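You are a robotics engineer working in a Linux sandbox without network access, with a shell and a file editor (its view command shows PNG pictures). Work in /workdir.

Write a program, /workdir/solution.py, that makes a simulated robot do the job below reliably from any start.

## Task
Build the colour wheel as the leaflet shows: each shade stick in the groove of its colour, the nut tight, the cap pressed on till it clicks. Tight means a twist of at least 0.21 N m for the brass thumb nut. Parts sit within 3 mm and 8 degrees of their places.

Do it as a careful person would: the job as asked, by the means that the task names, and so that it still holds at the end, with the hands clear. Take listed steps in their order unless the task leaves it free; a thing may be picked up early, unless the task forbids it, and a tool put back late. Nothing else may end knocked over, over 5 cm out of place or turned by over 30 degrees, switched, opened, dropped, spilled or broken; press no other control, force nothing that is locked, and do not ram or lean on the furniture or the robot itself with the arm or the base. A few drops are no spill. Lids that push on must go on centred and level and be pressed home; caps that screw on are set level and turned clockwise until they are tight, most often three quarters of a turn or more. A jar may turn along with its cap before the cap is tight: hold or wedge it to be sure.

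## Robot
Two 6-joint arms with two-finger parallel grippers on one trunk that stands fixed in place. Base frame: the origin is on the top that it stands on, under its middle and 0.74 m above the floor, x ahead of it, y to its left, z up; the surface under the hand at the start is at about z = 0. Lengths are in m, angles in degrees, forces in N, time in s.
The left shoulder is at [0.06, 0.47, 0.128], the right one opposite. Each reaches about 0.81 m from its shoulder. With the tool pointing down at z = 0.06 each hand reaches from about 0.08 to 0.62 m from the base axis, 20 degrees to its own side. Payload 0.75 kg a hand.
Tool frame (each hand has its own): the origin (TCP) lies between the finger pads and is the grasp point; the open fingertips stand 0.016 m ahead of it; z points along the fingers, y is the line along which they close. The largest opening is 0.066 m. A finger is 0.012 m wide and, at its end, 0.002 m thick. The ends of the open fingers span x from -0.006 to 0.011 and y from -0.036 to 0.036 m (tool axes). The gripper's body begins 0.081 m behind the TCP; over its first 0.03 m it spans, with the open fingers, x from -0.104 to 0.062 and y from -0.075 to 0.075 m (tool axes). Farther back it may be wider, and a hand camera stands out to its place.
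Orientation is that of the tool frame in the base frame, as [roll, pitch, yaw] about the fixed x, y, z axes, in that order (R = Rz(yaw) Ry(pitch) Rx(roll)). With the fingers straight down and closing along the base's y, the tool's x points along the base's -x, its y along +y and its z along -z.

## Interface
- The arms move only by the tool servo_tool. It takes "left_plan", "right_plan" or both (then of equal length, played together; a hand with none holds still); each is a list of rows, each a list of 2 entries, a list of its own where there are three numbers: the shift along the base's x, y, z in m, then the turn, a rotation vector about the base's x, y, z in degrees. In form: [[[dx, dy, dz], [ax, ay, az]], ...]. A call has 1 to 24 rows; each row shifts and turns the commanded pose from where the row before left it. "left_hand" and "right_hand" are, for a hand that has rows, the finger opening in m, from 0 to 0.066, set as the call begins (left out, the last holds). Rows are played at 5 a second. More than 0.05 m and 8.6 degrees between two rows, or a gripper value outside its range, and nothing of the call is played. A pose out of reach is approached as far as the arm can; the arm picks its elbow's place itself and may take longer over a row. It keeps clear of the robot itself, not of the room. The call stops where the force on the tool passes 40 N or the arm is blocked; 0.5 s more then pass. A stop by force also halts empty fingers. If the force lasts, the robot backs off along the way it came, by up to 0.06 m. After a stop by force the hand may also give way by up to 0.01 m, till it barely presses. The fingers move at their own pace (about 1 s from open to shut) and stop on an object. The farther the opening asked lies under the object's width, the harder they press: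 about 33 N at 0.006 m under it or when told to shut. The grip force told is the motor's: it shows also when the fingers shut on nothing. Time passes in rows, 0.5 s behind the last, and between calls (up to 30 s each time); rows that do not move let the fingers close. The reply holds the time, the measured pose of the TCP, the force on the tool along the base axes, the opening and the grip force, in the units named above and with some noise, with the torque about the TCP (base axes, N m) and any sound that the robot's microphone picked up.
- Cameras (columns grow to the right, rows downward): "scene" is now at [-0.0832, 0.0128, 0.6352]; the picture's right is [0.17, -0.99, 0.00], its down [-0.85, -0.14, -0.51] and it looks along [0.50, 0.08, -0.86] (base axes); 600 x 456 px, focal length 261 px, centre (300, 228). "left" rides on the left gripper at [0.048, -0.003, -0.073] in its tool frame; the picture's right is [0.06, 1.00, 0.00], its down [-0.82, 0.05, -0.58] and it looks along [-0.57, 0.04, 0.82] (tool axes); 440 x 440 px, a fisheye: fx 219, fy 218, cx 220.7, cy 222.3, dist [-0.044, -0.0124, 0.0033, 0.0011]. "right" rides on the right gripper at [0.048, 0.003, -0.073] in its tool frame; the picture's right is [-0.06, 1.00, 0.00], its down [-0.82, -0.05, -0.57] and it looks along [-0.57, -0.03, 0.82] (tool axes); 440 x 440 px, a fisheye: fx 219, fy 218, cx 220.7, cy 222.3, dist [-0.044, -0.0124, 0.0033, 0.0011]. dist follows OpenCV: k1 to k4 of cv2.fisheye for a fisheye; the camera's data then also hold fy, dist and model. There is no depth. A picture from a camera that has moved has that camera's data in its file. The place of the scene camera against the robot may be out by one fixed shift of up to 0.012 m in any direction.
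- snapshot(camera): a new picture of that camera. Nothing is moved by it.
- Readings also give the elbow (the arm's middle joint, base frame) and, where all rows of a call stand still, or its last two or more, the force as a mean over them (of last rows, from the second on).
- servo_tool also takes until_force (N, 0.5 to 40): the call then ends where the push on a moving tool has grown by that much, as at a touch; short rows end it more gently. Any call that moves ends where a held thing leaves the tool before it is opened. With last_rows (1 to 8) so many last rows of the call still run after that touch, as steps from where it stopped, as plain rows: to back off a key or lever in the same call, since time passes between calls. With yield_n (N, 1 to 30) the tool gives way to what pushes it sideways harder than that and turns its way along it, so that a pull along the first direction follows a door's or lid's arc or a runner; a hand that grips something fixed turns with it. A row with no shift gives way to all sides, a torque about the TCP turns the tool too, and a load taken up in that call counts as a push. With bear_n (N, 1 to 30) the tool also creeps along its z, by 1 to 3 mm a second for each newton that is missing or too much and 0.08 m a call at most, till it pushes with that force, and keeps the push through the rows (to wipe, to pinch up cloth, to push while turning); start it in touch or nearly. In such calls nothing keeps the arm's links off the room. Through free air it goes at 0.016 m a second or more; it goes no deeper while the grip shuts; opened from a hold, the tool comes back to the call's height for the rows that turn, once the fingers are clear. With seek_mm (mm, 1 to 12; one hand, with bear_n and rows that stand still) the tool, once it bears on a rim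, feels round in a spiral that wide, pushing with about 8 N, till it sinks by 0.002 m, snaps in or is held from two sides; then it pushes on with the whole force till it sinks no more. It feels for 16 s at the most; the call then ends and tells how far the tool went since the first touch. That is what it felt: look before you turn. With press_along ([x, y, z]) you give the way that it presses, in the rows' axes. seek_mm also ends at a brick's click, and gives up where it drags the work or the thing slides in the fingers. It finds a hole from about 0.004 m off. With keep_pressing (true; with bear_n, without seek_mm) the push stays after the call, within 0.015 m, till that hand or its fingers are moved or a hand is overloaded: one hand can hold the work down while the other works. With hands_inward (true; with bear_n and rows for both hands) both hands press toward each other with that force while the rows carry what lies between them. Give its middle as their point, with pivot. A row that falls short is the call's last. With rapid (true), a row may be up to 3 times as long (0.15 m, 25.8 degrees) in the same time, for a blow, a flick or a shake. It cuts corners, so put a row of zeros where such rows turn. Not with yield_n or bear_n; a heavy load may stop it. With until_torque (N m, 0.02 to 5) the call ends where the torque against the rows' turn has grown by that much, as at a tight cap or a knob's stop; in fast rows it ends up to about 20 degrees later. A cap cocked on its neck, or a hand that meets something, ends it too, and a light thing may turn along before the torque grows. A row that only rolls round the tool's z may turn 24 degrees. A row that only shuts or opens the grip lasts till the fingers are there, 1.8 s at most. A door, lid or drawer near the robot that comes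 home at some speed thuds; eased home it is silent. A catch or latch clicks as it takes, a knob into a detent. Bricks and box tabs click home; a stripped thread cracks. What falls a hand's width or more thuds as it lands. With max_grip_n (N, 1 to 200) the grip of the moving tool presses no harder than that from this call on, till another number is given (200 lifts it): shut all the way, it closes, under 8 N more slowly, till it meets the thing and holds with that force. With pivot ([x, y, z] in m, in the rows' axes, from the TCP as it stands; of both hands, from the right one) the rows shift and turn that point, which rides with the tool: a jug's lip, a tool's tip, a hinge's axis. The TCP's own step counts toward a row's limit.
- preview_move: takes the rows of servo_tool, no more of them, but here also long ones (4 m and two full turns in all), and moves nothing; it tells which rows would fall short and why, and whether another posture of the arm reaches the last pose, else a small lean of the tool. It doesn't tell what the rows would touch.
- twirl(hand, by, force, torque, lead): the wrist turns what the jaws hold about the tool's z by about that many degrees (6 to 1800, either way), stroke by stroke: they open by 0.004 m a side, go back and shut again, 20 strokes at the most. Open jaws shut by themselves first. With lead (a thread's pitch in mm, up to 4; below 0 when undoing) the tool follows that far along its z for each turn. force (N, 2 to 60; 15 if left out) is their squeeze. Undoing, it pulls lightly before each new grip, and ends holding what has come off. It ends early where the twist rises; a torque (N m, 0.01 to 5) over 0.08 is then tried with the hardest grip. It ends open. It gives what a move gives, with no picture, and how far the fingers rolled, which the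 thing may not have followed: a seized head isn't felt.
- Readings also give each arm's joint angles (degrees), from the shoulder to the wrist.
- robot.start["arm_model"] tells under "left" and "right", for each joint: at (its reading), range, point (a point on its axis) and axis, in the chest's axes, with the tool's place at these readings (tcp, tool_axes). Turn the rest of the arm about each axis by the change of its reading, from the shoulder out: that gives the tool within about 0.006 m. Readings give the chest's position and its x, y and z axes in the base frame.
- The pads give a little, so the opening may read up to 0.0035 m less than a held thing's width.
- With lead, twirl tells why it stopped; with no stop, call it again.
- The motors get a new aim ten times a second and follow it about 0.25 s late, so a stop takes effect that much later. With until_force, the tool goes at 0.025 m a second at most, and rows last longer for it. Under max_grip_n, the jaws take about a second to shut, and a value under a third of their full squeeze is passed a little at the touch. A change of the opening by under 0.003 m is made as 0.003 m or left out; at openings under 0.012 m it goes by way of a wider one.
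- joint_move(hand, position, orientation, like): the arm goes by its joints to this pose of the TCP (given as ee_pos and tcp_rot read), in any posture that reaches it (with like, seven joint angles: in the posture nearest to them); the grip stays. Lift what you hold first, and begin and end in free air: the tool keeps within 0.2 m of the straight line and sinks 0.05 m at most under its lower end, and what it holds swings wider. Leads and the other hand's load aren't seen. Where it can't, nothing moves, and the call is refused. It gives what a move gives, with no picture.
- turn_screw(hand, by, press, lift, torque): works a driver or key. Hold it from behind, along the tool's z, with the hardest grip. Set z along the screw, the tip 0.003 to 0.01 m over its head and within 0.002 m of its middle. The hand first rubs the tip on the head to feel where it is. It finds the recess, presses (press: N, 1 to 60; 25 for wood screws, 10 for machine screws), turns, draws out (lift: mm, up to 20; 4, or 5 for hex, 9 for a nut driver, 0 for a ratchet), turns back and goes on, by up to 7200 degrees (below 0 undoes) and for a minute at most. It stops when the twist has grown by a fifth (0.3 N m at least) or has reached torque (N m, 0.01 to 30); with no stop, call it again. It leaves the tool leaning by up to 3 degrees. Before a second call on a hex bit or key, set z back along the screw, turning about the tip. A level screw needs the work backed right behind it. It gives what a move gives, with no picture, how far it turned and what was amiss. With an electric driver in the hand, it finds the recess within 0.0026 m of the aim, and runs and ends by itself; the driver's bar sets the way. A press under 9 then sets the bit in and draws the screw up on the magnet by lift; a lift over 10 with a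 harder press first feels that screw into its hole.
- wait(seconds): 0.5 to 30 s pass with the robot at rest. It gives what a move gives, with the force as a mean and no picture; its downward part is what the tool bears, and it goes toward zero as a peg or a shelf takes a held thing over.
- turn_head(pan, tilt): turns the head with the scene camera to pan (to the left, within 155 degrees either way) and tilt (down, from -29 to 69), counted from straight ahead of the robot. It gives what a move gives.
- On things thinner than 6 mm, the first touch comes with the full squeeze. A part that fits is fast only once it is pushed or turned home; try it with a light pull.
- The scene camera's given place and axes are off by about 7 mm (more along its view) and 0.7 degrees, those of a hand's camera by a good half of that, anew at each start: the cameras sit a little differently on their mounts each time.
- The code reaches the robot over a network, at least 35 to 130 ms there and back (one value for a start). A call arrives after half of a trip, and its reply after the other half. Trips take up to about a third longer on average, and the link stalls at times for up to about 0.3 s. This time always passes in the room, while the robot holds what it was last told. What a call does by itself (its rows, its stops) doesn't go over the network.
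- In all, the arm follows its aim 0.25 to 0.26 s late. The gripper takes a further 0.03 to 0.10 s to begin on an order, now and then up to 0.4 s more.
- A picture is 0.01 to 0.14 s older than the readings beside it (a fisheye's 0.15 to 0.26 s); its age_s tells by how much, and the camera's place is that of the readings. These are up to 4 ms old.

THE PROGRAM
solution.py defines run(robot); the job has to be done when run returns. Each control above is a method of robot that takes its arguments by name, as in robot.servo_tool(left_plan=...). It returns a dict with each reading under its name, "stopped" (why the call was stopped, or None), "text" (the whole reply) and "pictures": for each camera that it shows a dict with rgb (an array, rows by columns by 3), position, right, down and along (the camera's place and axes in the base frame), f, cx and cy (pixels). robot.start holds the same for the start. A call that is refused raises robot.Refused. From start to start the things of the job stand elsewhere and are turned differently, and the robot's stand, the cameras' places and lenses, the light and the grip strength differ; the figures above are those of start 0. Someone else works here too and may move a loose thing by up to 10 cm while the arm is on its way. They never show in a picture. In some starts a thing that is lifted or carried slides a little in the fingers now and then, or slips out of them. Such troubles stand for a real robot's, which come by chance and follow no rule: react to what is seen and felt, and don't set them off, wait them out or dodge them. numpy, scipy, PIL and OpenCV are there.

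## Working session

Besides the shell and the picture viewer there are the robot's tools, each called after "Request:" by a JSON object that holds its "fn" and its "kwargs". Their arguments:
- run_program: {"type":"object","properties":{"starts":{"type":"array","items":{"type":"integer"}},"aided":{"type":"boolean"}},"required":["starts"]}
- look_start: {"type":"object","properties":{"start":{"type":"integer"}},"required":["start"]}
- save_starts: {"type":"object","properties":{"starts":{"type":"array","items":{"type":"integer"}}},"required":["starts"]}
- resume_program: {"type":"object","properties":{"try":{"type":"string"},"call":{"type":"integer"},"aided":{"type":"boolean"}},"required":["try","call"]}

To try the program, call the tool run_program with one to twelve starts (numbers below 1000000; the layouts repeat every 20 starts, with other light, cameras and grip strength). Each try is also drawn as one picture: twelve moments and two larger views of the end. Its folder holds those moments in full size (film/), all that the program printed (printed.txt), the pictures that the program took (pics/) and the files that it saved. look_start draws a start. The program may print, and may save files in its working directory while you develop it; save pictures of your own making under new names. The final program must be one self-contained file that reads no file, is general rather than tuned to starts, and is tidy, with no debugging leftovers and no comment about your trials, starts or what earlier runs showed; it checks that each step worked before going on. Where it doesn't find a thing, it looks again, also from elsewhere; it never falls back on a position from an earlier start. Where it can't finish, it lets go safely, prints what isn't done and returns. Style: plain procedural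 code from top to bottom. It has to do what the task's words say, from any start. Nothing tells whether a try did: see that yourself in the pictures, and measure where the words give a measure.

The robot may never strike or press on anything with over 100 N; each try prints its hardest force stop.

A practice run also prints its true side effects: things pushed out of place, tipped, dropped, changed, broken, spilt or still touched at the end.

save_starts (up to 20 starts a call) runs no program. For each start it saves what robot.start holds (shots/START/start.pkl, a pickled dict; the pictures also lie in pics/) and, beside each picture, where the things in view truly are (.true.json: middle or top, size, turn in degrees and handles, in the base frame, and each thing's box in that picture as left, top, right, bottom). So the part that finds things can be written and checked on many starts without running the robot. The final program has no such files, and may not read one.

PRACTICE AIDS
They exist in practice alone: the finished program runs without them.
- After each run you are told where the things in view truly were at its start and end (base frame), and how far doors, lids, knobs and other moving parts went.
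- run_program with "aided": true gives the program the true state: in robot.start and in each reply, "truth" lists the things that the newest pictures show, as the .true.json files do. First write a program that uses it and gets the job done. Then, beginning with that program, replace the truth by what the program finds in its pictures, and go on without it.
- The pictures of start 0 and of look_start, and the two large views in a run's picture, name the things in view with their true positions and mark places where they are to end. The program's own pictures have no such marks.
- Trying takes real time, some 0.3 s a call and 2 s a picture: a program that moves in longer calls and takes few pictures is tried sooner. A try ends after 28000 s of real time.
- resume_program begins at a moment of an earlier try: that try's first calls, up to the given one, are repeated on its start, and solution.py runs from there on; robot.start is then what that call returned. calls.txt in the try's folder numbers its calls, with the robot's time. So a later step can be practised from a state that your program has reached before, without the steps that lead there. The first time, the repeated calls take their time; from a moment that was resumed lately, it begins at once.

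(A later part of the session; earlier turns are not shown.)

```bash
cd /workdir && cat src/a_geom.py src/b_arm.py src/c_cam.py
```

```text
"""Builds the colour wheel: twelve shade sticks, cover, sleeve, washer, nut and cap."""
import cv2
import numpy as np
from scipy.ndimage import map_coordinates
from scipy.optimize import least_squares
from scipy.spatial import cKDTree
from scipy.spatial.transform import Rotation

HANDS = ("left", "right")
UP = np.array([0.0, 0.0, 1.0])
DEG = np.pi / 180


class Trouble(Exception):
    """A step that cannot be finished."""


class NoWay(Trouble):
    """A place that a hand cannot get to."""


# ---------------------------------------------------------------- geometry

def unit(v):
    v = np.asarray(v, float)
    return v / (np.linalg.norm(v, axis=-1, keepdims=True) + 1e-12)


def rotation(vector):
    return cv2.Rodrigues(np.asarray(vector, float))[0]


def turn_z(angle):
    return rotation([0, 0, angle])


def frame(axes=None, origin=(0, 0, 0)):
    pose = np.eye(4)
    if axes is not None:
        pose[:3, :3] = axes
    pose[:3, 3] = origin
    return pose


def inverse(pose):
    return frame(pose[:3, :3].T, -pose[:3, :3].T @ pose[:3, 3])


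def apply(pose, points):
    return np.asarray(points, float) @ pose[:3, :3].T + pose[:3, 3]


def nudge(v):
    """The pose of a small shift v[:3] and turn v[3:]."""
    return frame(rotation(v[3:]), v[:3])


def shifted(pose, shift):
    return frame(pose[:3, :3], pose[:3, 3] + shift)


def gap(to, start):
    """Shift and rotation vector, in base axes, that lead from one pose to another."""
    turn = to[:3, :3] @ start[:3, :3].T
    sine = 0.5 * np.array([turn[2, 1] - turn[1, 2], turn[0, 2] - turn[2, 0], turn[1, 0] - turn[0, 1]])
    size, cosine = np.linalg.norm(sine), 0.5 * (np.trace(turn) - 1)
    if cosine < -0.9:
        return np.r_[to[:3, 3] - start[:3, 3], Rotation.from_matrix(turn).as_rotvec()]
    return np.r_[to[:3, 3] - start[:3, 3], sine * (np.arctan2(size, cosine) / size if size > 1e-12 else 1)]


def wrap(angle):
    return (angle + np.pi) % (2 * np.pi) - np.pi


def bearing(v):
    return np.arctan2(v[1], v[0])


def level(angle):
    return np.array([np.cos(angle), np.sin(angle), 0.0])


def ring(radius, height, count):
    angles = np.arange(count) * 2 * np.pi / count
    return np.c_[radius * np.cos(angles), radius * np.sin(angles), np.full(count, height)]


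def tool_axes(heading, lean=0.0):
    """Fingers down, the camera looking towards heading; lean tips the fingers that way too."""
    return turn_z(heading) @ rotation([0, -lean, 0]) @ np.diag([-1.0, 1.0, -1.0])


# ---------------------------------------------------------------- arms

JOINTS = [0, 1, 3, 4, 5, 6]
JOINT_LOW = np.array([-170, -95, 25, -100, 14, -172]) * DEG
JOINT_HIGH = np.array([170, 66, 150, 100, 121, 172]) * DEG
ARMS = {}
WORLD = {}


def set_up(robot):
    """Notes each arm's geometry; joint offsets and camera mounts are calibrated later."""
    start = robot.start
    WORLD.clear()
    WORLD.update(robot=robot, reply=start, views=[], places={}, built=[], rails=[], heard=[], shift=np.zeros(3),
                 attempt=0, dice=np.random.RandomState(0))
    chest = frame(np.array(start["chest axes"]).T, start["chest position"])
    for hand in HANDS:
        model = start["arm_model"][hand]
        tcp = chest @ frame(Rotation.from_matrix(np.array(model["tool_axes"]).T).as_matrix(), model["tcp"])
        mount = inverse(tcp) @ camera_pose(start["pictures"][hand])
        ARMS[hand] = arm = dict(
            axes=unit(np.array(model["axis"])[JOINTS] @ chest[:3, :3].T),
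            points=apply(chest, np.array(model["point"])[JOINTS]),
            zero=np.array(model["at"])[JOINTS] * DEG, tcp=tcp, aim=tcp.copy(),
            told_mount=mount, mount=mount.copy(), offsets=np.zeros(6), sag=np.zeros(6), drag=np.zeros(6), load=None, held=np.eye(4))
        arm["q"] = arm["zero"].copy()
        arm["shoulder"] = arm["points"][1]


def forward(hand, q):
    """Pose of the TCP at joint angles q, and its Jacobian."""
    arm = ARMS[hand]
    turn, shift = np.eye(3), np.zeros(3)
    axes, points = np.empty((6, 3)), np.empty((6, 3))
    for j in range(6):
        axes[j], points[j] = turn @ arm["axes"][j], turn @ arm["points"][j] + shift
        turn = turn @ rotation(arm["axes"][j] * (q[j] - arm["zero"][j]))
        shift = points[j] - turn @ arm["points"][j]
    pose = frame(turn, shift) @ arm["tcp"]
    return pose, np.vstack([np.cross(axes, pose[:3, 3] - points).T, axes.T])


def solve(hand, pose, seed):
    """Joint angles near seed that give the pose, or None."""
    q = np.array(seed, float)
    for _ in range(25):
        here, jacobian = forward(hand, q)
        error = gap(pose, here)
        if np.abs(error).max() < 1e-6:
            return q
        step = np.linalg.solve(jacobian.T @ jacobian + 1e-7 * np.eye(6), jacobian.T @ error)
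        q += step / max(1, np.abs(step).max() / 0.5)
    return None


def elbow_room(q):
    """How much further the elbow may swing out past the shoulder, where a wall may stand."""
    return 0.06 + 0.306 * np.sin(q[1] + 0.197) * np.sin(q[0])


def posture(hand, pose, margin=0.0):
    """Motor angles that truly bring the TCP to the pose, elbow up, or None if out of range."""
    arm = ARMS[hand]
    wrist = pose[:3, 3] - 0.2 * pose[:3, 2] - arm["shoulder"]
    if np.linalg.norm(wrist) > 0.602:
        return None
    side = arm["axes"][0, 2]
    seed = np.array([side * bearing(wrist), 0.3, 1.3, 0, 1.3, side * wrap(bearing(wrist) - bearing(pose[:3, 1]) + np.pi / 2)])
    q = solve(hand, pose, seed)
    if q is None:
        return None
    q = wrap(q - arm["offsets"])
    return q if np.all(q > JOINT_LOW + margin) and np.all(q < JOINT_HIGH - margin) and elbow_room(q) > 0 else None


def hand_pose(hand):
    arm = ARMS[hand]
    return forward(hand, arm["q"] + arm["offsets"])[0]


def lag(hand, q, way):
    """How far each joint trails its aim, through weight and friction, when it runs this way."""
    reach = 0.306 * np.sin(q[1] + 0.197) + 0.3 * np.sin(q[1] + q[2])
    middle = np.array([0, 0.15 - 3.2 * reach, -0.4, 0, 0, 0])
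    friction = np.array([0.15, 0.28 + 2.0 * reach, 0.53, 0.16, 0.27, 0.22])
    return (middle + friction * way) * DEG + ARMS[hand]["sag"] + ARMS[hand]["drag"] * way


def note(reply):
    """Takes in the readings of a reply."""
    WORLD["reply"] = reply
    WORLD["heard"] += [line for line in reply["text"].split("\n") if line.startswith("heard")]
    for hand in HANDS:
        arm = ARMS[hand]
        told = np.array(reply[hand + "_joint angles"])[JOINTS] * DEG
        axes = Rotation.from_euler("xyz", reply[hand + "_tcp_rot"], degrees=True).as_matrix()
        q = solve(hand, frame(axes, reply[hand + "_ee_pos"]), told)
        arm["q"] = told if q is None or np.abs(q - told).max() > DEG else q
    return reply


def reading(hand, name):
    return np.array(WORLD["reply"][hand + "_" + name])


def complain(hand, reason):
    """A stop is trouble, unless fingers that carry nothing have only slid off what they turned."""
    if ARMS[hand]["load"] or "left the tool" not in reason:
        raise Trouble(reason.split(";")[0])


def play(hand, aims, opening=None, rest=0, **options):
    """Sends the aim through these poses; returns the last reply. A stop that was not asked for is trouble."""
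    arm = ARMS[hand]
    rows, last = [], arm["aim"]
    for aim in aims:
        step = gap(aim, last)
        parts = int(max(np.linalg.norm(step[:3]) / 0.049, np.linalg.norm(step[3:]) / (8.5 * DEG))) + 1
        rows += [[(step[:3] / parts).tolist(), (step[3:] / parts / DEG).tolist()]] * parts
        last = aim
    rows += [[[0, 0, 0], [0, 0, 0]]] * rest
    if opening is not None:
        options[hand + "_hand"] = float(opening)
    arm["aim"] = last
    for first in range(0, len(rows), 24):
        reply = note(WORLD["robot"].servo_tool(**{hand + "_plan": rows[first:first + 24]}, **options))
        options.pop(hand + "_hand", None)
        if reply["stopped"] or "out of reach" in reply["text"]:
            arm["aim"] = forward(hand, arm["q"])[0]
            if not {"until_force", "until_torque", "bear_n"} & set(options):
                complain(hand, reply["stopped"] or "the %s arm fell short" % hand)
            break
    return reply


def line(hand, q, goal, pace=0.03, bow=0.0):
    """Motor angles along the way from posture q to a pose; bow bends the way to its left.
    Where that way would stretch the arm, the joints turn evenly instead."""
    offsets = ARMS[hand]["offsets"]
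    start = forward(hand, q + offsets)[0]
    way = gap(goal, start)
    end = solve(hand, goal, q + offsets) if np.linalg.norm(way[3:]) < 20 * DEG and np.linalg.norm(way[:3]) < 0.05 else None
    end = posture(hand, goal) if end is None else end - offsets
    if end is None or np.any(end < JOINT_LOW - [0, 0, 8 * DEG, 0, 0, 0] - 2 * DEG) or np.any(end > JOINT_HIGH + 2 * DEG):
        raise Trouble("a pose is out of the %s arm's reach" % hand)
    swing = max(np.linalg.norm(way[3:]), abs(end[5] - q[5] - end[0] + q[0]), np.abs(end - q).max() / 1.5)
    count = int(max((np.linalg.norm(way[:3]) + 2 * abs(bow)) / pace, swing / (8 * DEG))) + 1
    shares, path = np.arange(1, count) / count, []
    for share in shares:
        between = q + share * (end - q) + offsets
        place = start[:3, 3] + share * way[:3] + 4 * share * (1 - share) * bow * unit(np.cross(UP, way[:3]))
        exact = solve(hand, frame(forward(hand, between)[0][:3, :3], place), between)
        if exact is None or exact[2] - offsets[2] < min(35 * DEG, q[2], end[2]) - 3 * DEG:
            return list(q + np.outer(shares, end - q)) + [end]
        path.append(exact - offsets)
    return path + [end]


def running(q, before):
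    """The way that each joint runs between two postures, 0 for one that stands."""
    return np.sign(q - before) * (np.abs(q - before) > 0.04 * DEG)


def follow(hand, path, **options):
    """Runs through these motor angles, taking up the slack first and leading each joint by its friction."""
    path = [ARMS[hand]["q"]] + path
    ways = [running(q, before) for before, q in zip(path, path[1:])]
    return play(hand, [forward(hand, q + lag(hand, q, way))[0] for q, way in zip(path, ways[:1] + ways)], **options)


def move(hand, goal, pace=0.03, **options):
    """Moves the TCP along a straight line to a true pose."""
    return follow(hand, line(hand, ARMS[hand]["q"], goal, pace), rest=2, **options)


def aim_at(hand, q):
    """Gives the arm these joint angles as its aim, whatever it was told before."""
    arm, aim = ARMS[hand], forward(hand, q)[0]
    try:
        reply = note(WORLD["robot"].joint_move(hand=hand, position=aim[:3, 3].tolist(), like=(np.insert(q, 2, 0) / DEG).tolist(),
                                               orientation=Rotation.from_matrix(aim[:3, :3]).as_euler("xyz", degrees=True).tolist()))
    except WORLD["robot"].Refused:
        reply = play(hand, [aim], rest=1)
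    arm["aim"] = forward(hand, arm["q"])[0] if reply["stopped"] else aim
    if reply["stopped"]:
        complain(hand, reply["stopped"])


def relax(hand):
    """Lets the arm stand where it is without pushing or pulling."""
    aim_at(hand, ARMS[hand]["q"] + lag(hand, ARMS[hand]["q"], 0))


def step(hand, goal):
    """A short and exact move by the joints; its miss corrects the model of their sag and friction."""
    arm = ARMS[hand]
    q = line(hand, arm["q"], goal)[-1]
    way = running(q, arm["q"])
    aim_at(hand, q + lag(hand, q, way))
    note(WORLD["robot"].wait(seconds=0.5))
    if np.linalg.norm(gap(goal, hand_pose(hand))[:3]) < 0.005:
        miss = 0.12 * np.clip(q - arm["q"], -0.5 * DEG, 0.5 * DEG)
        arm.update(sag=arm["sag"] + miss * np.abs(way), drag=arm["drag"] + miss * way)


def settle(hand, goal, sideways=0.0006):
    """Comes down to the goal from just above it, again and again until the load stands on the spot."""
    held = ARMS[hand]["held"]
    for attempt in range(7):
        if attempt:
            step(hand, shifted(goal, UP * 0.005))
        step(hand, goal)
        error = gap(goal @ held, hand_pose(hand) @ held)
        if np.hypot(*error[:2]) < sideways * (1 + 0.12 * attempt) and abs(error[2]) < 0.0015:
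            return


def lower(hand, goal):
    """Steps down to the goal, and a little further if the arm stops short of it."""
    step(hand, goal)
    short = hand_pose(hand)[2, 3] - goal[2, 3]
    if short > 0.0015:
        step(hand, shifted(goal, -UP * min(short / 2, 0.002)))


def set_fingers(hand, opening, **options):
    play(hand, [], opening, rest=2, **options)
    return float(reading(hand, "gripper_width"))

# ---------------------------------------------------------------- cameras

def camera_pose(picture):
    axes = np.array([picture["right"], picture["down"], picture["along"]]).T
    return frame(Rotation.from_matrix(axes).as_matrix(), picture["position"])


def look(camera):
    """A new picture, with the camera's calibrated pose."""
    picture = dict(WORLD["robot"].snapshot(camera=camera)["pictures"][camera])
    picture.update(image=picture["rgb"].astype(np.float32), pose=camera_pose(picture))
    if camera in HANDS:
        picture.update(hand=camera, q=ARMS[camera]["q"], opening=float(reading(camera, "gripper_width")),
                       pose=hand_pose(camera) @ ARMS[camera]["mount"])
    return picture


def project(picture, points):
    """Pixels of points given in the camera's frame."""
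    x, y, z = np.moveaxis(np.asarray(points, float), -1, 0)
    if "dist" in picture:
        radius = np.hypot(x, y) + 1e-12
        angle = np.arctan2(radius, z)
        scale = angle * np.polyval(np.r_[picture["dist"][::-1], 1], np.minimum(angle, 1.3) ** 2) / radius
    else:
        scale = 1 / np.maximum(z, 1e-6)
    return np.stack([x * scale * picture["f"] + picture["cx"], y * scale * picture.get("fy", picture["f"]) + picture["cy"]], -1)


def pixels(picture, points):
    """Pixels of points given in the base frame."""
    return project(picture, apply(inverse(picture["pose"]), points))


def rays(picture, uv):
    """Lines of sight of pixels, in the camera's frame."""
    uv = np.asarray(uv, float)
    x, y = (uv[..., 0] - picture["cx"]) / picture["f"], (uv[..., 1] - picture["cy"]) / picture.get("fy", picture["f"])
    if "dist" not in picture:
        return unit(np.stack([x, y, np.ones_like(x)], -1))
    angle = radius = np.hypot(x, y) + 1e-12
    for _ in range(8):
        angle = radius / np.polyval(np.r_[picture["dist"][::-1], 1], np.minimum(angle, 1.3) ** 2)
    return np.stack([x / radius * np.sin(angle), y / radius * np.sin(angle), np.cos(angle)], -1)


def sample(image, uv):
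    where = [uv[..., 1].ravel(), uv[..., 0].ravel()]
    layers = [map_coordinates(image[..., c], where, order=1, mode="nearest") for c in range(image.shape[2])]
    return np.stack(layers, -1).reshape(uv.shape[:-1] + (-1,))


def tint(rgb):
    """Two hue coordinates that shadows hardly change, and a weak measure of brightness."""
    red, green, blue = np.moveaxis(np.asarray(rgb, np.float32), -1, 0)
    total = red + green + blue + 30
    return np.stack([(red - green) / total, (blue - 0.5 * (red + green)) / total, 0.08 * np.log(total)], -1)


def tone(rgb):
    """Colours on a scale where light and colour cast only add a constant, with hue counting for more than brightness."""
    logs = np.log(np.asarray(rgb, np.float32) + 20)
    return logs - 0.6 * logs.mean(-1, keepdims=True)


def plan_view(picture, plane, half_x, half_y, cell):
    """The picture laid flat on a plane (rows along its x), and the base-frame point of each cell."""
    grid = np.stack(np.meshgrid(np.arange(-half_x, half_x + cell / 2, cell), np.arange(-half_y, half_y + cell / 2, cell), 0.0,
                                indexing="ij"), -1)[:, :, 0]
    points = apply(plane, grid)
    uv = pixels(picture, points).astype(np.float32)
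    return cv2.remap(picture["image"], uv[..., 0], uv[..., 1], cv2.INTER_LINEAR), points


def likeness(tints, uv, expected):
    """Correlation between the tints at sets of pixels and the expected ones."""
    rows, columns = tints.shape[:2]
    seen = tints[np.clip(np.rint(uv[..., 1]).astype(int), 0, rows - 1), np.clip(np.rint(uv[..., 0]).astype(int), 0, columns - 1)]
    seen, expected = seen - seen.mean(-2, keepdims=True), expected - expected.mean(0)
    return (seen * expected).sum((-1, -2)) / np.sqrt((seen ** 2).sum((-1, -2)) * (expected ** 2).sum() + 1e-9)


def in_view(picture, uv):
    rows, columns = picture["image"].shape[:2]
    if "dist" in picture:
        return np.hypot(uv[..., 0] - picture["cx"], uv[..., 1] - picture["cy"]) < 0.48 * rows
    return (uv > 1).all(-1) & (uv[..., 0] < columns - 2) & (uv[..., 1] < rows - 2)


def rough_fit(picture, scale, pose, spots, colours, reach, spread):
    """Moves a pose (in the camera's frame), first by up to reach pixels, to where its spots show these colours."""
    image = cv2.GaussianBlur(scale(picture["image"]), (0, 0), 1.0)
    uv = project(picture, apply(pose, spots))
    keep = in_view(picture, uv)
    if keep.sum() < 25:
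        return pose
    spots, expected, uv = spots[keep], scale(colours)[keep], uv[keep]
    steps = np.arange(-reach, reach + 1, 2.0)
    shifts = np.stack(np.meshgrid(steps, steps), -1).reshape(-1, 2)
    shift = shifts[likeness(image, uv + shifts[:, None], expected).argmax()]
    pose = nudge(np.r_[0, 0, 0, np.cross(rays(picture, uv.mean(0)), rays(picture, uv.mean(0) + shift))]) @ pose
    dice = np.random.RandomState(0)
    for size in (1, 1, 0.7, 0.5, 0.35, 0.25):
        tries = dice.randn(300, 6) * spread * size
        moved = np.einsum("nij,pj->npi", Rotation.from_rotvec(tries[:, 3:]).as_matrix(), spots) + tries[:, None, :3]
        scores = likeness(image, project(picture, apply(pose, moved)), expected)
        pose = pose @ nudge(tries[np.argsort(-scores)[:6]].mean(0))
    return pose


def edge_normals(picture, pose, points, along, outward):
    """Pixels of model edge points and the outward normals of their edges in the picture."""
    uv = project(picture, apply(pose, points))
    tangent = project(picture, apply(pose, points + 1e-4 * along)) - uv
    normal = unit(np.c_[tangent[:, 1], -tangent[:, 0]])
    return uv, normal * np.sign((normal * (project(picture, apply(pose, points + 1e-4 * outward)) - uv)).sum(1))[:, None]


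def sharpen_edges(picture, uv, normal, offset, width=2.0):
    """Moves each offset to where the colour is half way between the edge's two sides."""
    for _ in range(2):
        run = sample(picture["image"], uv[:, None] + (offset[:, None] + np.linspace(-width, width, 9))[..., None] * normal[:, None])
        step = run[:, 0] - run[:, -1]
        share = ((run - run[:, -1:]) * step[:, None]).sum(2) / ((step ** 2).sum(1)[:, None] + 1e-6)
        offset = offset + np.clip((share[:, 1:-1].sum(1) + 0.5) * width / 4 - width, -1, 1)
    return uv + offset[:, None] * normal


def colour_edges(picture, uv, normal, inside, outside, reach):
    """Looks along each normal for the step from the inside colour to the outside one."""
    offsets = np.arange(-reach - 1.5, reach + 1.51, 0.5)
    run = tint(sample(picture["image"], uv[:, None] + offsets[None, :, None] * normal[:, None]))
    inside, outside, offsets = tint(inside)[:, None], tint(outside)[:, None], offsets[3:-3]
    misfit = np.linalg.norm(run[:, :-6] - run[:, 6:] - inside + outside, axis=2) / np.linalg.norm(inside - outside, axis=2)
    stray = np.linalg.norm((run[:, :-6] - inside)[..., :2], axis=2) + np.linalg.norm((run[:, 6:] - outside)[..., :2], axis=2)
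    best = np.argmin(misfit + stray + 0.02 * np.abs(offsets), 1)
    each = np.arange(len(uv))
    return sharpen_edges(picture, uv, normal, offsets[best]), (misfit[each, best] < 0.65) & (stray[each, best] < 0.3)


def fit_edges(picture, pose, points, uv, normal, scale, prior, spread):
    """Robust fit of a pose (in the camera's frame) to edge points; returns it, the misses and the information."""
    def misses(p):
        return ((project(picture, apply(p, points)) - uv) * normal).sum(1)

    stiffness = np.diag((0.5 / np.asarray(spread)) ** 2)
    for _ in range(4):
        miss = misses(pose)
        slope = np.array([(misses(pose @ nudge(1e-5 * e)) - miss) / 1e-5 for e in np.eye(6)]).T
        weight = 1 / (1 + (miss / scale) ** 2) ** 2
        information = slope.T @ (slope * weight[:, None])
        drift = gap(inverse(prior) @ pose, np.eye(4))
        pose = pose @ nudge(-np.linalg.solve(information + stiffness, slope.T @ (weight * miss) + stiffness @ drift))
    return pose, misses(pose), information / 0.5 ** 2
```

```bash
cd /workdir && cat src/d_wheel.py src/e_stick.py src/f_round.py
```

```text
# ---------------------------------------------------------------- the wheel and the calibration

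# The wheel's frame lies in the middle of its top, x along the red groove; the colours follow clockwise.
COLOURS = {
    "red": (200, 35, 35), "orange": (225, 105, 25), "yellow": (210, 200, 30), "green": (50, 175, 35),
    "teal": (35, 145, 130), "blue": (35, 85, 200), "purple": (125, 45, 180), "pink": (235, 100, 170),
    "brown": (105, 60, 38), "black": (38, 38, 38), "grey": (135, 138, 140), "white": (230, 228, 222)}
WOOD = (195, 172, 130)
MAT_TOP = 0.008
WHEEL_TOP = 0.048
POST_HEIGHT, PIN_CIRCLE = 0.088, 0.0329
STEM_START, HEAD_START, HEAD_END, STEM_HALF, HEAD_HALF = 0.0378, 0.0696, 0.079, 0.00556, 0.0133


def groove_axes(colour):
    return turn_z(-list(COLOURS).index(colour) * 30 * DEG)


def wheel_patches():
    """Points on the wheel's top and their colours."""
    points, colours = [], []
    for colour, rgb in COLOURS.items():
        spots = [(0.0745, 0.0097), (0.0745, -0.0097), (0.063, 0)]
        spots += [(0.054, 0), (0.072, 0), (0.095, 0)] if colour in WORLD["built"] else [(0.042, 0), (0.052, 0), (0.074, 0)]
        points += [groove_axes(colour) @ [r, t, 0] for r, t in spots]
        points += [groove_axes(colour) @ level(15 * DEG) * r for r in (0.048, 0.058, 0.067, 0.076)]
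        colours += [rgb] * len(spots) + [WOOD] * 4
    return np.array(points), np.array(colours, float)


def wheel_edges():
    """Points on the outlines of the T-shaped colour marks that no stick hides, their normals and colours."""
    points, normals, colours = [], [], []
    for colour, rgb in COLOURS.items():
        for side in (1, -1):
            edge = [(HEAD_START, side * t, -1, 0) for t in (0.0088, 0.011)]
            edge += [(r, side * HEAD_HALF, 0, side) for r in (0.072, 0.0743, 0.0766)]
            edge += [(HEAD_END, side * t, 1, 0) for t in (0.0088, 0.011)]
            if colour not in WORLD["built"]:
                edge += [(r, side * STEM_HALF, 0, side) for r in (0.04, 0.0425, 0.045, 0.047, 0.0665)]
                edge += [(STEM_START, side * t, -1, 0) for t in (0.001, 0.003)]
                edge += [(HEAD_END, side * t, 1, 0) for t in (0.002, 0.0055)]
            points += [groove_axes(colour) @ [e[0], e[1], 0] for e in edge]
            normals += [groove_axes(colour) @ [e[2], e[3], 0] for e in edge]
            colours += [rgb] * len(edge)
    return np.array(points), np.array(normals), np.array(colours, float)


def spot_wheel(picture):
    """Searches the whole table for the wheel; returns its rough pose and how well it matches."""
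    cell = 0.0025
    flat, points = plan_view(picture, frame(None, [0.3, 0, WHEEL_TOP]), 0.36, 0.45, cell)
    flat = cv2.GaussianBlur(tint(flat), (0, 0), 0.8)
    spots, colours = wheel_patches()
    vivid = cv2.boxFilter(np.linalg.norm(flat[..., :2] - cv2.blur(flat[..., :2], (9, 9)), axis=2), -1, (61, 61))
    centres = np.argwhere(vivid > 0.35 * vivid.max())
    centres = centres[(centres % 2 == 0).all(1)]
    best = (-1, None)
    for yaw in np.arange(0, 360, 6) * DEG:
        offsets = (spots[::2] @ turn_z(yaw).T)[:, 1::-1] / cell
        scores = likeness(flat, centres[:, None, ::-1] + offsets, tint(colours[::2]))
        if scores.max() > best[0]:
            best = (scores.max(), frame(turn_z(yaw), points[tuple(centres[scores.argmax()])]))
    return best[1], best[0]


def measure_wheel(picture, reach=0, spread=(0.01, 0.05)):
    """Fits the colour marks; returns the wheel's pose in the camera's frame, its information and the edges' count."""
    pose = inverse(picture["pose"]) @ WORLD["wheel"]
    if reach:
        pose = rough_fit(picture, tint, pose, *wheel_patches(), reach, [0.003, 0.003, 0.006, 0.03, 0.03, 0.04])
    prior = pose
    points, outward, colours = wheel_edges()
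    for search, scale in ((4, 3), (3, 1.5), (2, 0.8), (1.5, 0.6)):
        uv, normal = edge_normals(picture, pose, points, np.cross(UP, outward), outward)
        uv, good = colour_edges(picture, uv, normal, colours, np.tile(WOOD, (len(uv), 1)), search)
        good &= in_view(picture, uv)
        pose, miss, information = fit_edges(picture, pose, points[good], uv[good], normal[good], scale, prior, np.repeat(spread, 3))
    return pose, information, int((np.abs(miss) < 0.7).sum())


def calibrate():
    """Finds the joint offsets, camera mounts and wheel pose that explain all views of the wheel."""
    views = WORLD["views"]
    wheel = WORLD["wheel"]

    def unpack(x):
        return ({h: x[6 + 12 * i:12 + 12 * i] for i, h in enumerate(HANDS)},
                {h: ARMS[h]["told_mount"] @ nudge(x[12 + 12 * i:18 + 12 * i]) for i, h in enumerate(HANDS)}, wheel @ nudge(x[:6]))

    def misses(x):
        offsets, mounts, pose = unpack(x)
        out = [x[[0, 1, 5]] / [0.03, 0.03, 0.1], [(pose[2, 3] - WHEEL_TOP) / 0.002], pose[:2, 2] / 0.04]
        out += [x[6 + 12 * i:18 + 12 * i] / ([0.02, 0.01, 0.01, 0.06, 0.04, 0.06] + [0.004] * 3 + [0.006] * 3) for i in range(2)]
        for hand, q, seen, weights in views:
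            expected = inverse(forward(hand, q + offsets[hand])[0] @ mounts[hand]) @ pose
            out.append(weights @ gap(inverse(seen) @ expected, np.eye(4)))
        return np.concatenate(out)

    start = np.concatenate([np.zeros(6)] + [np.r_[ARMS[h]["offsets"], gap(inverse(ARMS[h]["told_mount"]) @ ARMS[h]["mount"], np.eye(4))]
                                            for h in HANDS])
    fit = least_squares(misses, start, loss="soft_l1", f_scale=3.0, x_scale=0.01, max_nfev=12)
    offsets, mounts, WORLD["wheel"] = unpack(fit.x)
    for hand in HANDS:
        ARMS[hand].update(offsets=offsets[hand], mount=mounts[hand])
    return fit


def add_view(hand):
    """Looks at the wheel for the calibration; tells whether it was seen well."""
    picture = look(hand)
    pose, information, count = measure_wheel(picture, 36 if sum(v[0] == hand for v in WORLD["views"]) < 3 else 12)
    if count < 110:
        return False
    spread = np.linalg.inv(information) + np.diag([0.0002 ** 2] * 3 + [0.001 ** 2] * 3)
    WORLD["views"].append((hand, picture["q"], pose, np.linalg.cholesky(np.linalg.inv(spread)).T))
    return True


# ---------------------------------------------------------------- seeing sticks

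# A stick's frame lies in the middle of its hole on the labelled face, x towards the nail.
STICK_THICK, STICK_HALF, LABEL_HALF, HOLE = 0.0015, 0.00568, 0.0039, 0.00257
STICK_BACK, LABEL_START, LABEL_END, BODY_END, NAIL_END = -0.007, 0.0173, 0.0434, 0.049, 0.073


def stick_edges(labelled):
    """Points on the outlines of a stick's white body, as far as no cover hides it, and their normals, which lead off the white."""
    edge = []
    for side in (1, -1):
        edge += [(x, side * STICK_HALF, 0, side) for x in np.arange(0, 0.047, 0.003)]
        for x, y, _ in map(level, side * np.arange(10, 180, 22.5) * DEG):
            edge += [(HOLE * x, HOLE * y, -x, -y)]
            edge += [(STICK_BACK + STICK_HALF * (1 + x), STICK_HALF * y, x, y)] if x < 0 else []
        if labelled:
            edge += [(x, side * LABEL_HALF, 0, -side) for x in np.arange(0.0195, 0.042, 0.003)]
            edge += [(x, side * y, way, 0) for x, way in ((LABEL_START, 1), (LABEL_END, -1)) for y in (0.0005, 0.0015, 0.0025)]
    edge = np.array([point for point in edge if "cover" not in WORLD["built"] or point[0] > 0.014])
    return np.c_[edge[:, :2], np.zeros(len(edge))], np.c_[edge[:, 2:], np.zeros(len(edge))]


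def fading_edges(picture, uv, normal, reach):
    """Looks along each normal for the step from white to anything else."""
    offsets = np.arange(-reach - 1, reach + 1.01, 0.5)
    run = np.log(sample(picture["image"], uv[:, None] + offsets[None, :, None] * normal[:, None]).min(2) + 15)
    drop = run[:, :-4] - run[:, 4:]
    best = np.argmax(np.minimum(drop, 0.25 + 0.2 * drop) * np.exp(-0.25 * (offsets[2:-2] / reach) ** 2), 1)
    return sharpen_edges(picture, uv, normal, offsets[2:-2][best], 1.6), drop[np.arange(len(uv)), best] > 0.07


def fit_stick(picture, colour, pose, spread, prior=None):
    """Fits a stick's outlines; returns its pose and the share of the outlines that was found."""
    camera = picture["pose"]
    pose, prior = inverse(camera) @ pose, inverse(camera) @ (pose if prior is None else prior)
    points, outward = stick_edges(colour != "white")
    for search, scale in ((3, 2), (2, 1.2), (1.5, 0.6), (1.5, 0.4)):
        uv, normal = edge_normals(picture, pose, points, np.cross(UP, outward), outward)
        uv, good = fading_edges(picture, uv, normal, search)
        good &= in_view(picture, uv)
        pose, miss, _ = fit_edges(picture, pose, points[good], uv[good], normal[good], scale, prior, spread)
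    return camera @ pose, (np.abs(miss) < 0.7).sum() / len(points)


def stick_paint(colour, x, y):
    """The colours at points in the plane of a stick; a middling grey stands for what lies under it."""
    body = (np.abs(y) < STICK_HALF) & (x > STICK_BACK) & (x < BODY_END) & (np.hypot(x, y) > HOLE)
    label = (np.abs(y) < LABEL_HALF) & (x > LABEL_START) & (x < LABEL_END)
    nail = (np.abs(y) < 0.0062) & (x >= BODY_END) & (x < NAIL_END)
    paint, white = np.array(COLOURS[colour]), np.array(COLOURS["white"])
    return np.select([nail[..., None], label[..., None], body[..., None]], [paint, 0.8 * paint + 0.2 * white, white], (140, 137, 130))


def shows_white_end(picture, pose):
    """Whether a stick's round end is as white as its body; that tells the white stick from the mark of its empty groove."""
    end, body = (np.median(tint(sample(picture["image"], pixels(picture, apply(pose, ring(0.004, 0, 12) + [x, 0, 0]))))[:, 1]) for x in (-0.001, 0.02))
    return end > body - 0.04 or "cover" in WORLD["built"]


def shows_colour(picture, pose, colour):
    """Whether a stick has this colour rather than another: by the hue of its nail and the brightness of its label."""
    body, label, nail = (np.median(sample(picture["image"], pixels(picture, apply(pose, [[x, y, 0] for x in np.arange(start, end, 0.002)
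                                                                                     for y in (-0.002, 0, 0.002)]))), 0) + 1
                         for start, end in ((0.006, 0.015), (0.02, 0.033), (0.052, 0.068)))
    seen = tint(nail / body * COLOURS["white"] * label.sum() / nail.sum())
    misfits = {other: np.linalg.norm((seen - tint(rgb)) * [1, 1, 2]) for other, rgb in COLOURS.items()}
    return misfits[colour] < min(misfits.values()) + 0.02


def see_stick(picture, colour, pose, reach):
    """Finds a stick within reach pixels of where it is expected; returns its pose, or None."""
    middle = frame(None, [0.025, 0, 0])
    x, y = (grid.ravel() for grid in np.meshgrid(np.arange(-0.0105, 0.068, 0.0033), [-0.008, -0.0048, -0.002, 0, 0.002, 0.0048, 0.008]))
    x, y = x[(x < BODY_END) | (np.abs(y) < 0.003)], y[(x < BODY_END) | (np.abs(y) < 0.003)]
    spread = np.array([0.003, 0.003, 0.004, 0.04, 0.06, 0.05])
    fits = [fit_stick(picture, colour, pose, spread)]
    if fits[0][1] < 0.85:
        for loose in (0.7, 1.6):
            guess = rough_fit(picture, tone, inverse(picture["pose"]) @ pose @ middle, np.c_[x - 0.025, y, 0 * x],
                              stick_paint(colour, x, y), reach, spread * loose)
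            guess = picture["pose"] @ guess @ inverse(middle)
            fits.append(fit_stick(picture, colour, guess, spread, frame(pose[:3, :3], guess[:3, 3])))
    pose, share = max(fits, key=lambda fit: fit[1])
    return pose if share > 0.6 else None


# ---------------------------------------------------------------- seeing round parts

# Radius and height of the rims of each round part, from its foot up; its frame lies in the middle of its foot.
SHAPES = {
    "cover": ((0.044, 0), (0.044, 0.006), (0.014, 0.006), (0.014, 0.022)),
    "sleeve": ((0.011, 0), (0.011, 0.036)),
    "washer": ((0.011, 0), (0.011, 0.002)),
    "nut": ((0.008, 0), (0.008, 0.005), (0.01465, 0.005), (0.01465, 0.015)),
    "cap": ((0.0089, 0), (0.0089, 0.0118), (0.0079, 0.0154), (0.005, 0.0182), (0.001, 0.0195))}
BORE = 0.0043
# Tilts at which a round part may lean or lie, and how much better than upright such a fit has to be.
TILTS = {"cover": ((12, 0.1),), "sleeve": ((20, 0.15), (55, 0.1), (90, 0.1)), "washer": ((20, 0.2),),
         "nut": ((20, 0.15), (90, 0.08), (180, -0.04)), "cap": ((30, 0.2), (102, 0.1), (114, 0.1))}
PAINTS = {"cover": (40, 40, 42), "sleeve": (190, 50, 105), "washer": (120, 118, 112), "nut": (150, 115, 35), "cap": (190, 50, 105)}


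def height_of(name):
    return SHAPES[name][-1][1]


def round_edges(name, eye):
    """Points on the outline and the creases of a round part as seen from a point of its frame, and the edges' directions."""
    rims = np.array(SHAPES[name])
    profile = np.vstack([[0, rims[0, 1]], rims, [0, rims[-1, 1]]])
    normals = unit(np.diff(profile, axis=0)[:, ::-1] * [1, -1])
    far, side = np.hypot(*eye[:2]), bearing(eye)
    points, along = [], []
    circles = [(radius, height, normals[[k, k + 1]]) for k, (radius, height) in enumerate(rims)]
    circles += [(BORE, 0, normals[[0, 0]])] + [(BORE, rims[-1, 1], normals[[-1, -1]])] * (name != "cap")
    for radius, height, sides in circles:
        for angle in side + (np.arange(0, 1, 1 / int(12 + 1100 * radius)) + 0.01) * 2 * np.pi:
            faces = sides @ unit([far * np.cos(angle - side) - radius, eye[2] - height]) > 0.05
            if faces.sum() == 1 or (faces.all() and (radius == BORE or sides[0] @ sides[1] < 0.5)):
                points.append(radius * level(angle) + UP * height)
                along.append(level(angle + np.pi / 2))
    for low, high, (outward, upward) in zip(rims, rims[1:], normals[1:]):
        cosine = (low[0] * outward - upward * (eye[2] - low[1])) / (far * outward + 1e-9)
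        count = int(np.linalg.norm(high - low) * far / np.linalg.norm(eye) / 0.0015)
        for angle in side + np.arccos(cosine) * np.array([1, -1]) if abs(cosine) < 1 else ():
            for radius, height in low + (high - low) * (np.arange(count)[:, None] + 0.5) / count:
                points.append(radius * level(angle) + UP * height)
                along.append(unit((high - low)[0] * level(angle) + UP * (high - low)[1]))
    points = np.array(points)
    share = (rims[:, 1] - points[:, 2:]) / (eye[2] - points[:, 2:])
    crossing = np.linalg.norm(points[:, None, :2] + share[..., None] * (eye - points)[:, None, :2], axis=2)
    shown = ~((share > 0.001) & (crossing < rims[:, 0] - 0.0003)).any(1)
    return points[shown], np.array(along)[shown]


def behind_fingers(picture, points):
    """Which points, given in the camera's frame, a finger hides."""
    mount = ARMS[picture["hand"]]["mount"]
    eye, sight = mount[:3, 3], points @ mount[:3, :3].T
    share = np.minimum((0.017 - eye[2]) / np.maximum(sight[:, 2], 1e-6), (eye[0] + 0.012) / np.maximum(-sight[:, 0], 1e-6))
    last = eye + np.minimum(share, 1)[:, None] * sight
    return (last[:, 0] < 0.014) & (np.abs(last[:, 1]) > picture["opening"] / 2 + 0.001)


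def seen_edges(picture, name, pose):
    """The visible edge points of a round part at a pose in the camera's frame, their pixels and normals."""
    points, along = round_edges(name, inverse(pose)[:3, 3])
    uv = project(picture, apply(pose, points))
    tangent = unit(project(picture, apply(pose, points + 1e-4 * along)) - uv)
    keep = in_view(picture, uv) & ~behind_fingers(picture, apply(pose, points))
    return points[keep], uv[keep], tangent[keep] @ [[0, -1], [1, 0]]


def edge_strength(picture, uv, normal):
    """How sharply the colour changes across these pixels along the normals, rather than along the edge."""
    if "slopes" not in picture:
        logs = np.log(cv2.GaussianBlur(picture["image"], (0, 0), 0.8) + 25)
        logs = 1.5 * logs - 0.5 * logs.mean(2, keepdims=True)
        dx, dy = cv2.Sobel(logs, -1, 1, 0) / 8, cv2.Sobel(logs, -1, 0, 1) / 8
        picture["slopes"] = np.dstack([(dx * dx).mean(2), (dx * dy).mean(2), (dy * dy).mean(2)])
    xx, xy, yy = np.moveaxis(sample(picture["slopes"], uv), -1, 0)
    across = xx * normal[..., 0] ** 2 + 2 * xy * normal[..., 0] * normal[..., 1] + yy * normal[..., 1] ** 2
    return np.sqrt(np.maximum(across, 0)) - np.sqrt(np.maximum(xx + yy - across, 0))


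def fit_round(picture, name, pose, prior, spread):
    """Fits a round part's edges, in the camera's frame; returns its pose and the share of the edges that was found."""
    share = 0
    for reach, scale in ((3, 2), (2.5, 1.5), (2, 1), (1.5, 0.7), (1.5, 0.5)):
        points, uv, normal = seen_edges(picture, name, pose)
        if len(points) < 15:
            return pose, 0
        offsets = np.arange(-reach, reach + 0.01, 0.25)
        strength = edge_strength(picture, uv[:, None] + offsets[:, None] * normal[:, None], normal[:, None])
        best = np.argmax(strength * np.exp(-0.3 * (offsets / reach) ** 2), 1)
        good = (strength[np.arange(len(uv)), best] > 0.008) & (best > 0) & (best < len(offsets) - 1)
        uv = sharpen_edges(picture, uv, normal, offsets[best], 1.6)
        pose, miss, _ = fit_edges(picture, pose, points[good], uv[good], normal[good], scale, prior, spread)
        share = (np.abs(miss) < 0.7).sum() / len(points)
    return pose, share


def see_round(picture, name, pose, reach, depth=0.002, tilt=0.01):
    """Finds a round part within reach pixels of where it is expected; returns its pose and how well it fits."""
    camera = picture["pose"]
    prior = inverse(camera) @ pose
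    _, uv, normal = seen_edges(picture, name, prior)
    if len(uv) < 15:
        return pose, 0
    steps = np.arange(-reach, reach + 0.1, 1.0)
    shifts = np.stack(np.meshgrid(steps, steps), -1)
    scores = np.tanh(edge_strength(picture, uv + shifts[:, :, None], normal) / 0.025).mean(2)
    fits = []
    for cell in peaks(scores, 3, 3):
        sight = rays(picture, uv.mean(0) + np.array([[0, 0], shifts[cell]])) @ camera[:3, :3].T
        drop = apply(pose, UP * height_of(name) / 2)[2] - camera[2, 3]
        guess = inverse(camera) @ shifted(pose, drop * (sight[1] / sight[1, 2] - sight[0] / sight[0, 2]))
        fits.append(fit_round(picture, name, guess, guess, [0.004, 0.004, depth, tilt, tilt, 0.001]))
    found, share = max(fits, key=lambda fit: fit[1])
    return camera @ found, share


def shows_paint(picture, pose, name):
    """Whether a round part has about the hue that it should, in light or shade; metal may also glare."""
    spots = ring(SHAPES[name][-1][0] * 0.7, height_of(name), 12) * [1, 1, 1 if pose[2, 2] > 0.9 else 0.5]
    seen = sample(picture["image"], pixels(picture, apply(pose, spots)))
    lit = seen * np.clip(sum(PAINTS[name]) / (seen.sum(1, keepdims=True) + 1), 1, 3)
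    glaring = (seen[:, :2].min(1) > 195) & (name in ("nut", "washer"))
    return np.mean((np.linalg.norm(tint(lit) - tint(PAINTS[name]), axis=1) < 0.2) | glaring) >= 0.5


def opening_seen(picture, pose, name):
    """1 where the bore in a pink part's foot should be in view and is, -1 where it should be and is not, else 0."""
    if name == "nut" or unit(apply(inverse(pose), picture["pose"][:3, 3]))[2] > -0.12:
        return 0
    bore, around = (np.median(sample(picture["image"], pixels(picture, apply(pose, ring(radius, 0, 12)))).sum(1)) for radius in (0.0015, 0.0068))
    return 1 if bore < 0.85 * around else -1


def see_round_anyhow(picture, name, pose):
    """Finds a round part that may stand, lean or lie about where it is expected; returns its pose and how well it fits."""
    centre, middle = apply(pose, UP * height_of(name) / 2), frame(None, -UP * height_of(name) / 2)
    floor = max(lowest(name, pose), floor_at(centre))
    best = see_round(picture, name, frame(None, np.r_[centre[:2], floor]), 36)
    for tilt, doubtful in TILTS[name] if best[1] < 0.9 else ():
        for heading in np.arange(0, 360, 30 if tilt < 180 else 360) * DEG:
            guess = resting(name, frame(turn_z(heading) @ rotation([0, tilt * DEG, 0]), centre) @ middle, floor)
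            found, share = see_round(picture, name, guess, *(24, 0.004, 0.15) if tilt < 180 else (36,))
            best = max(best, (found, share - doubtful + 0.2 * opening_seen(picture, found, name)), key=lambda fit: fit[1])
    return best
```

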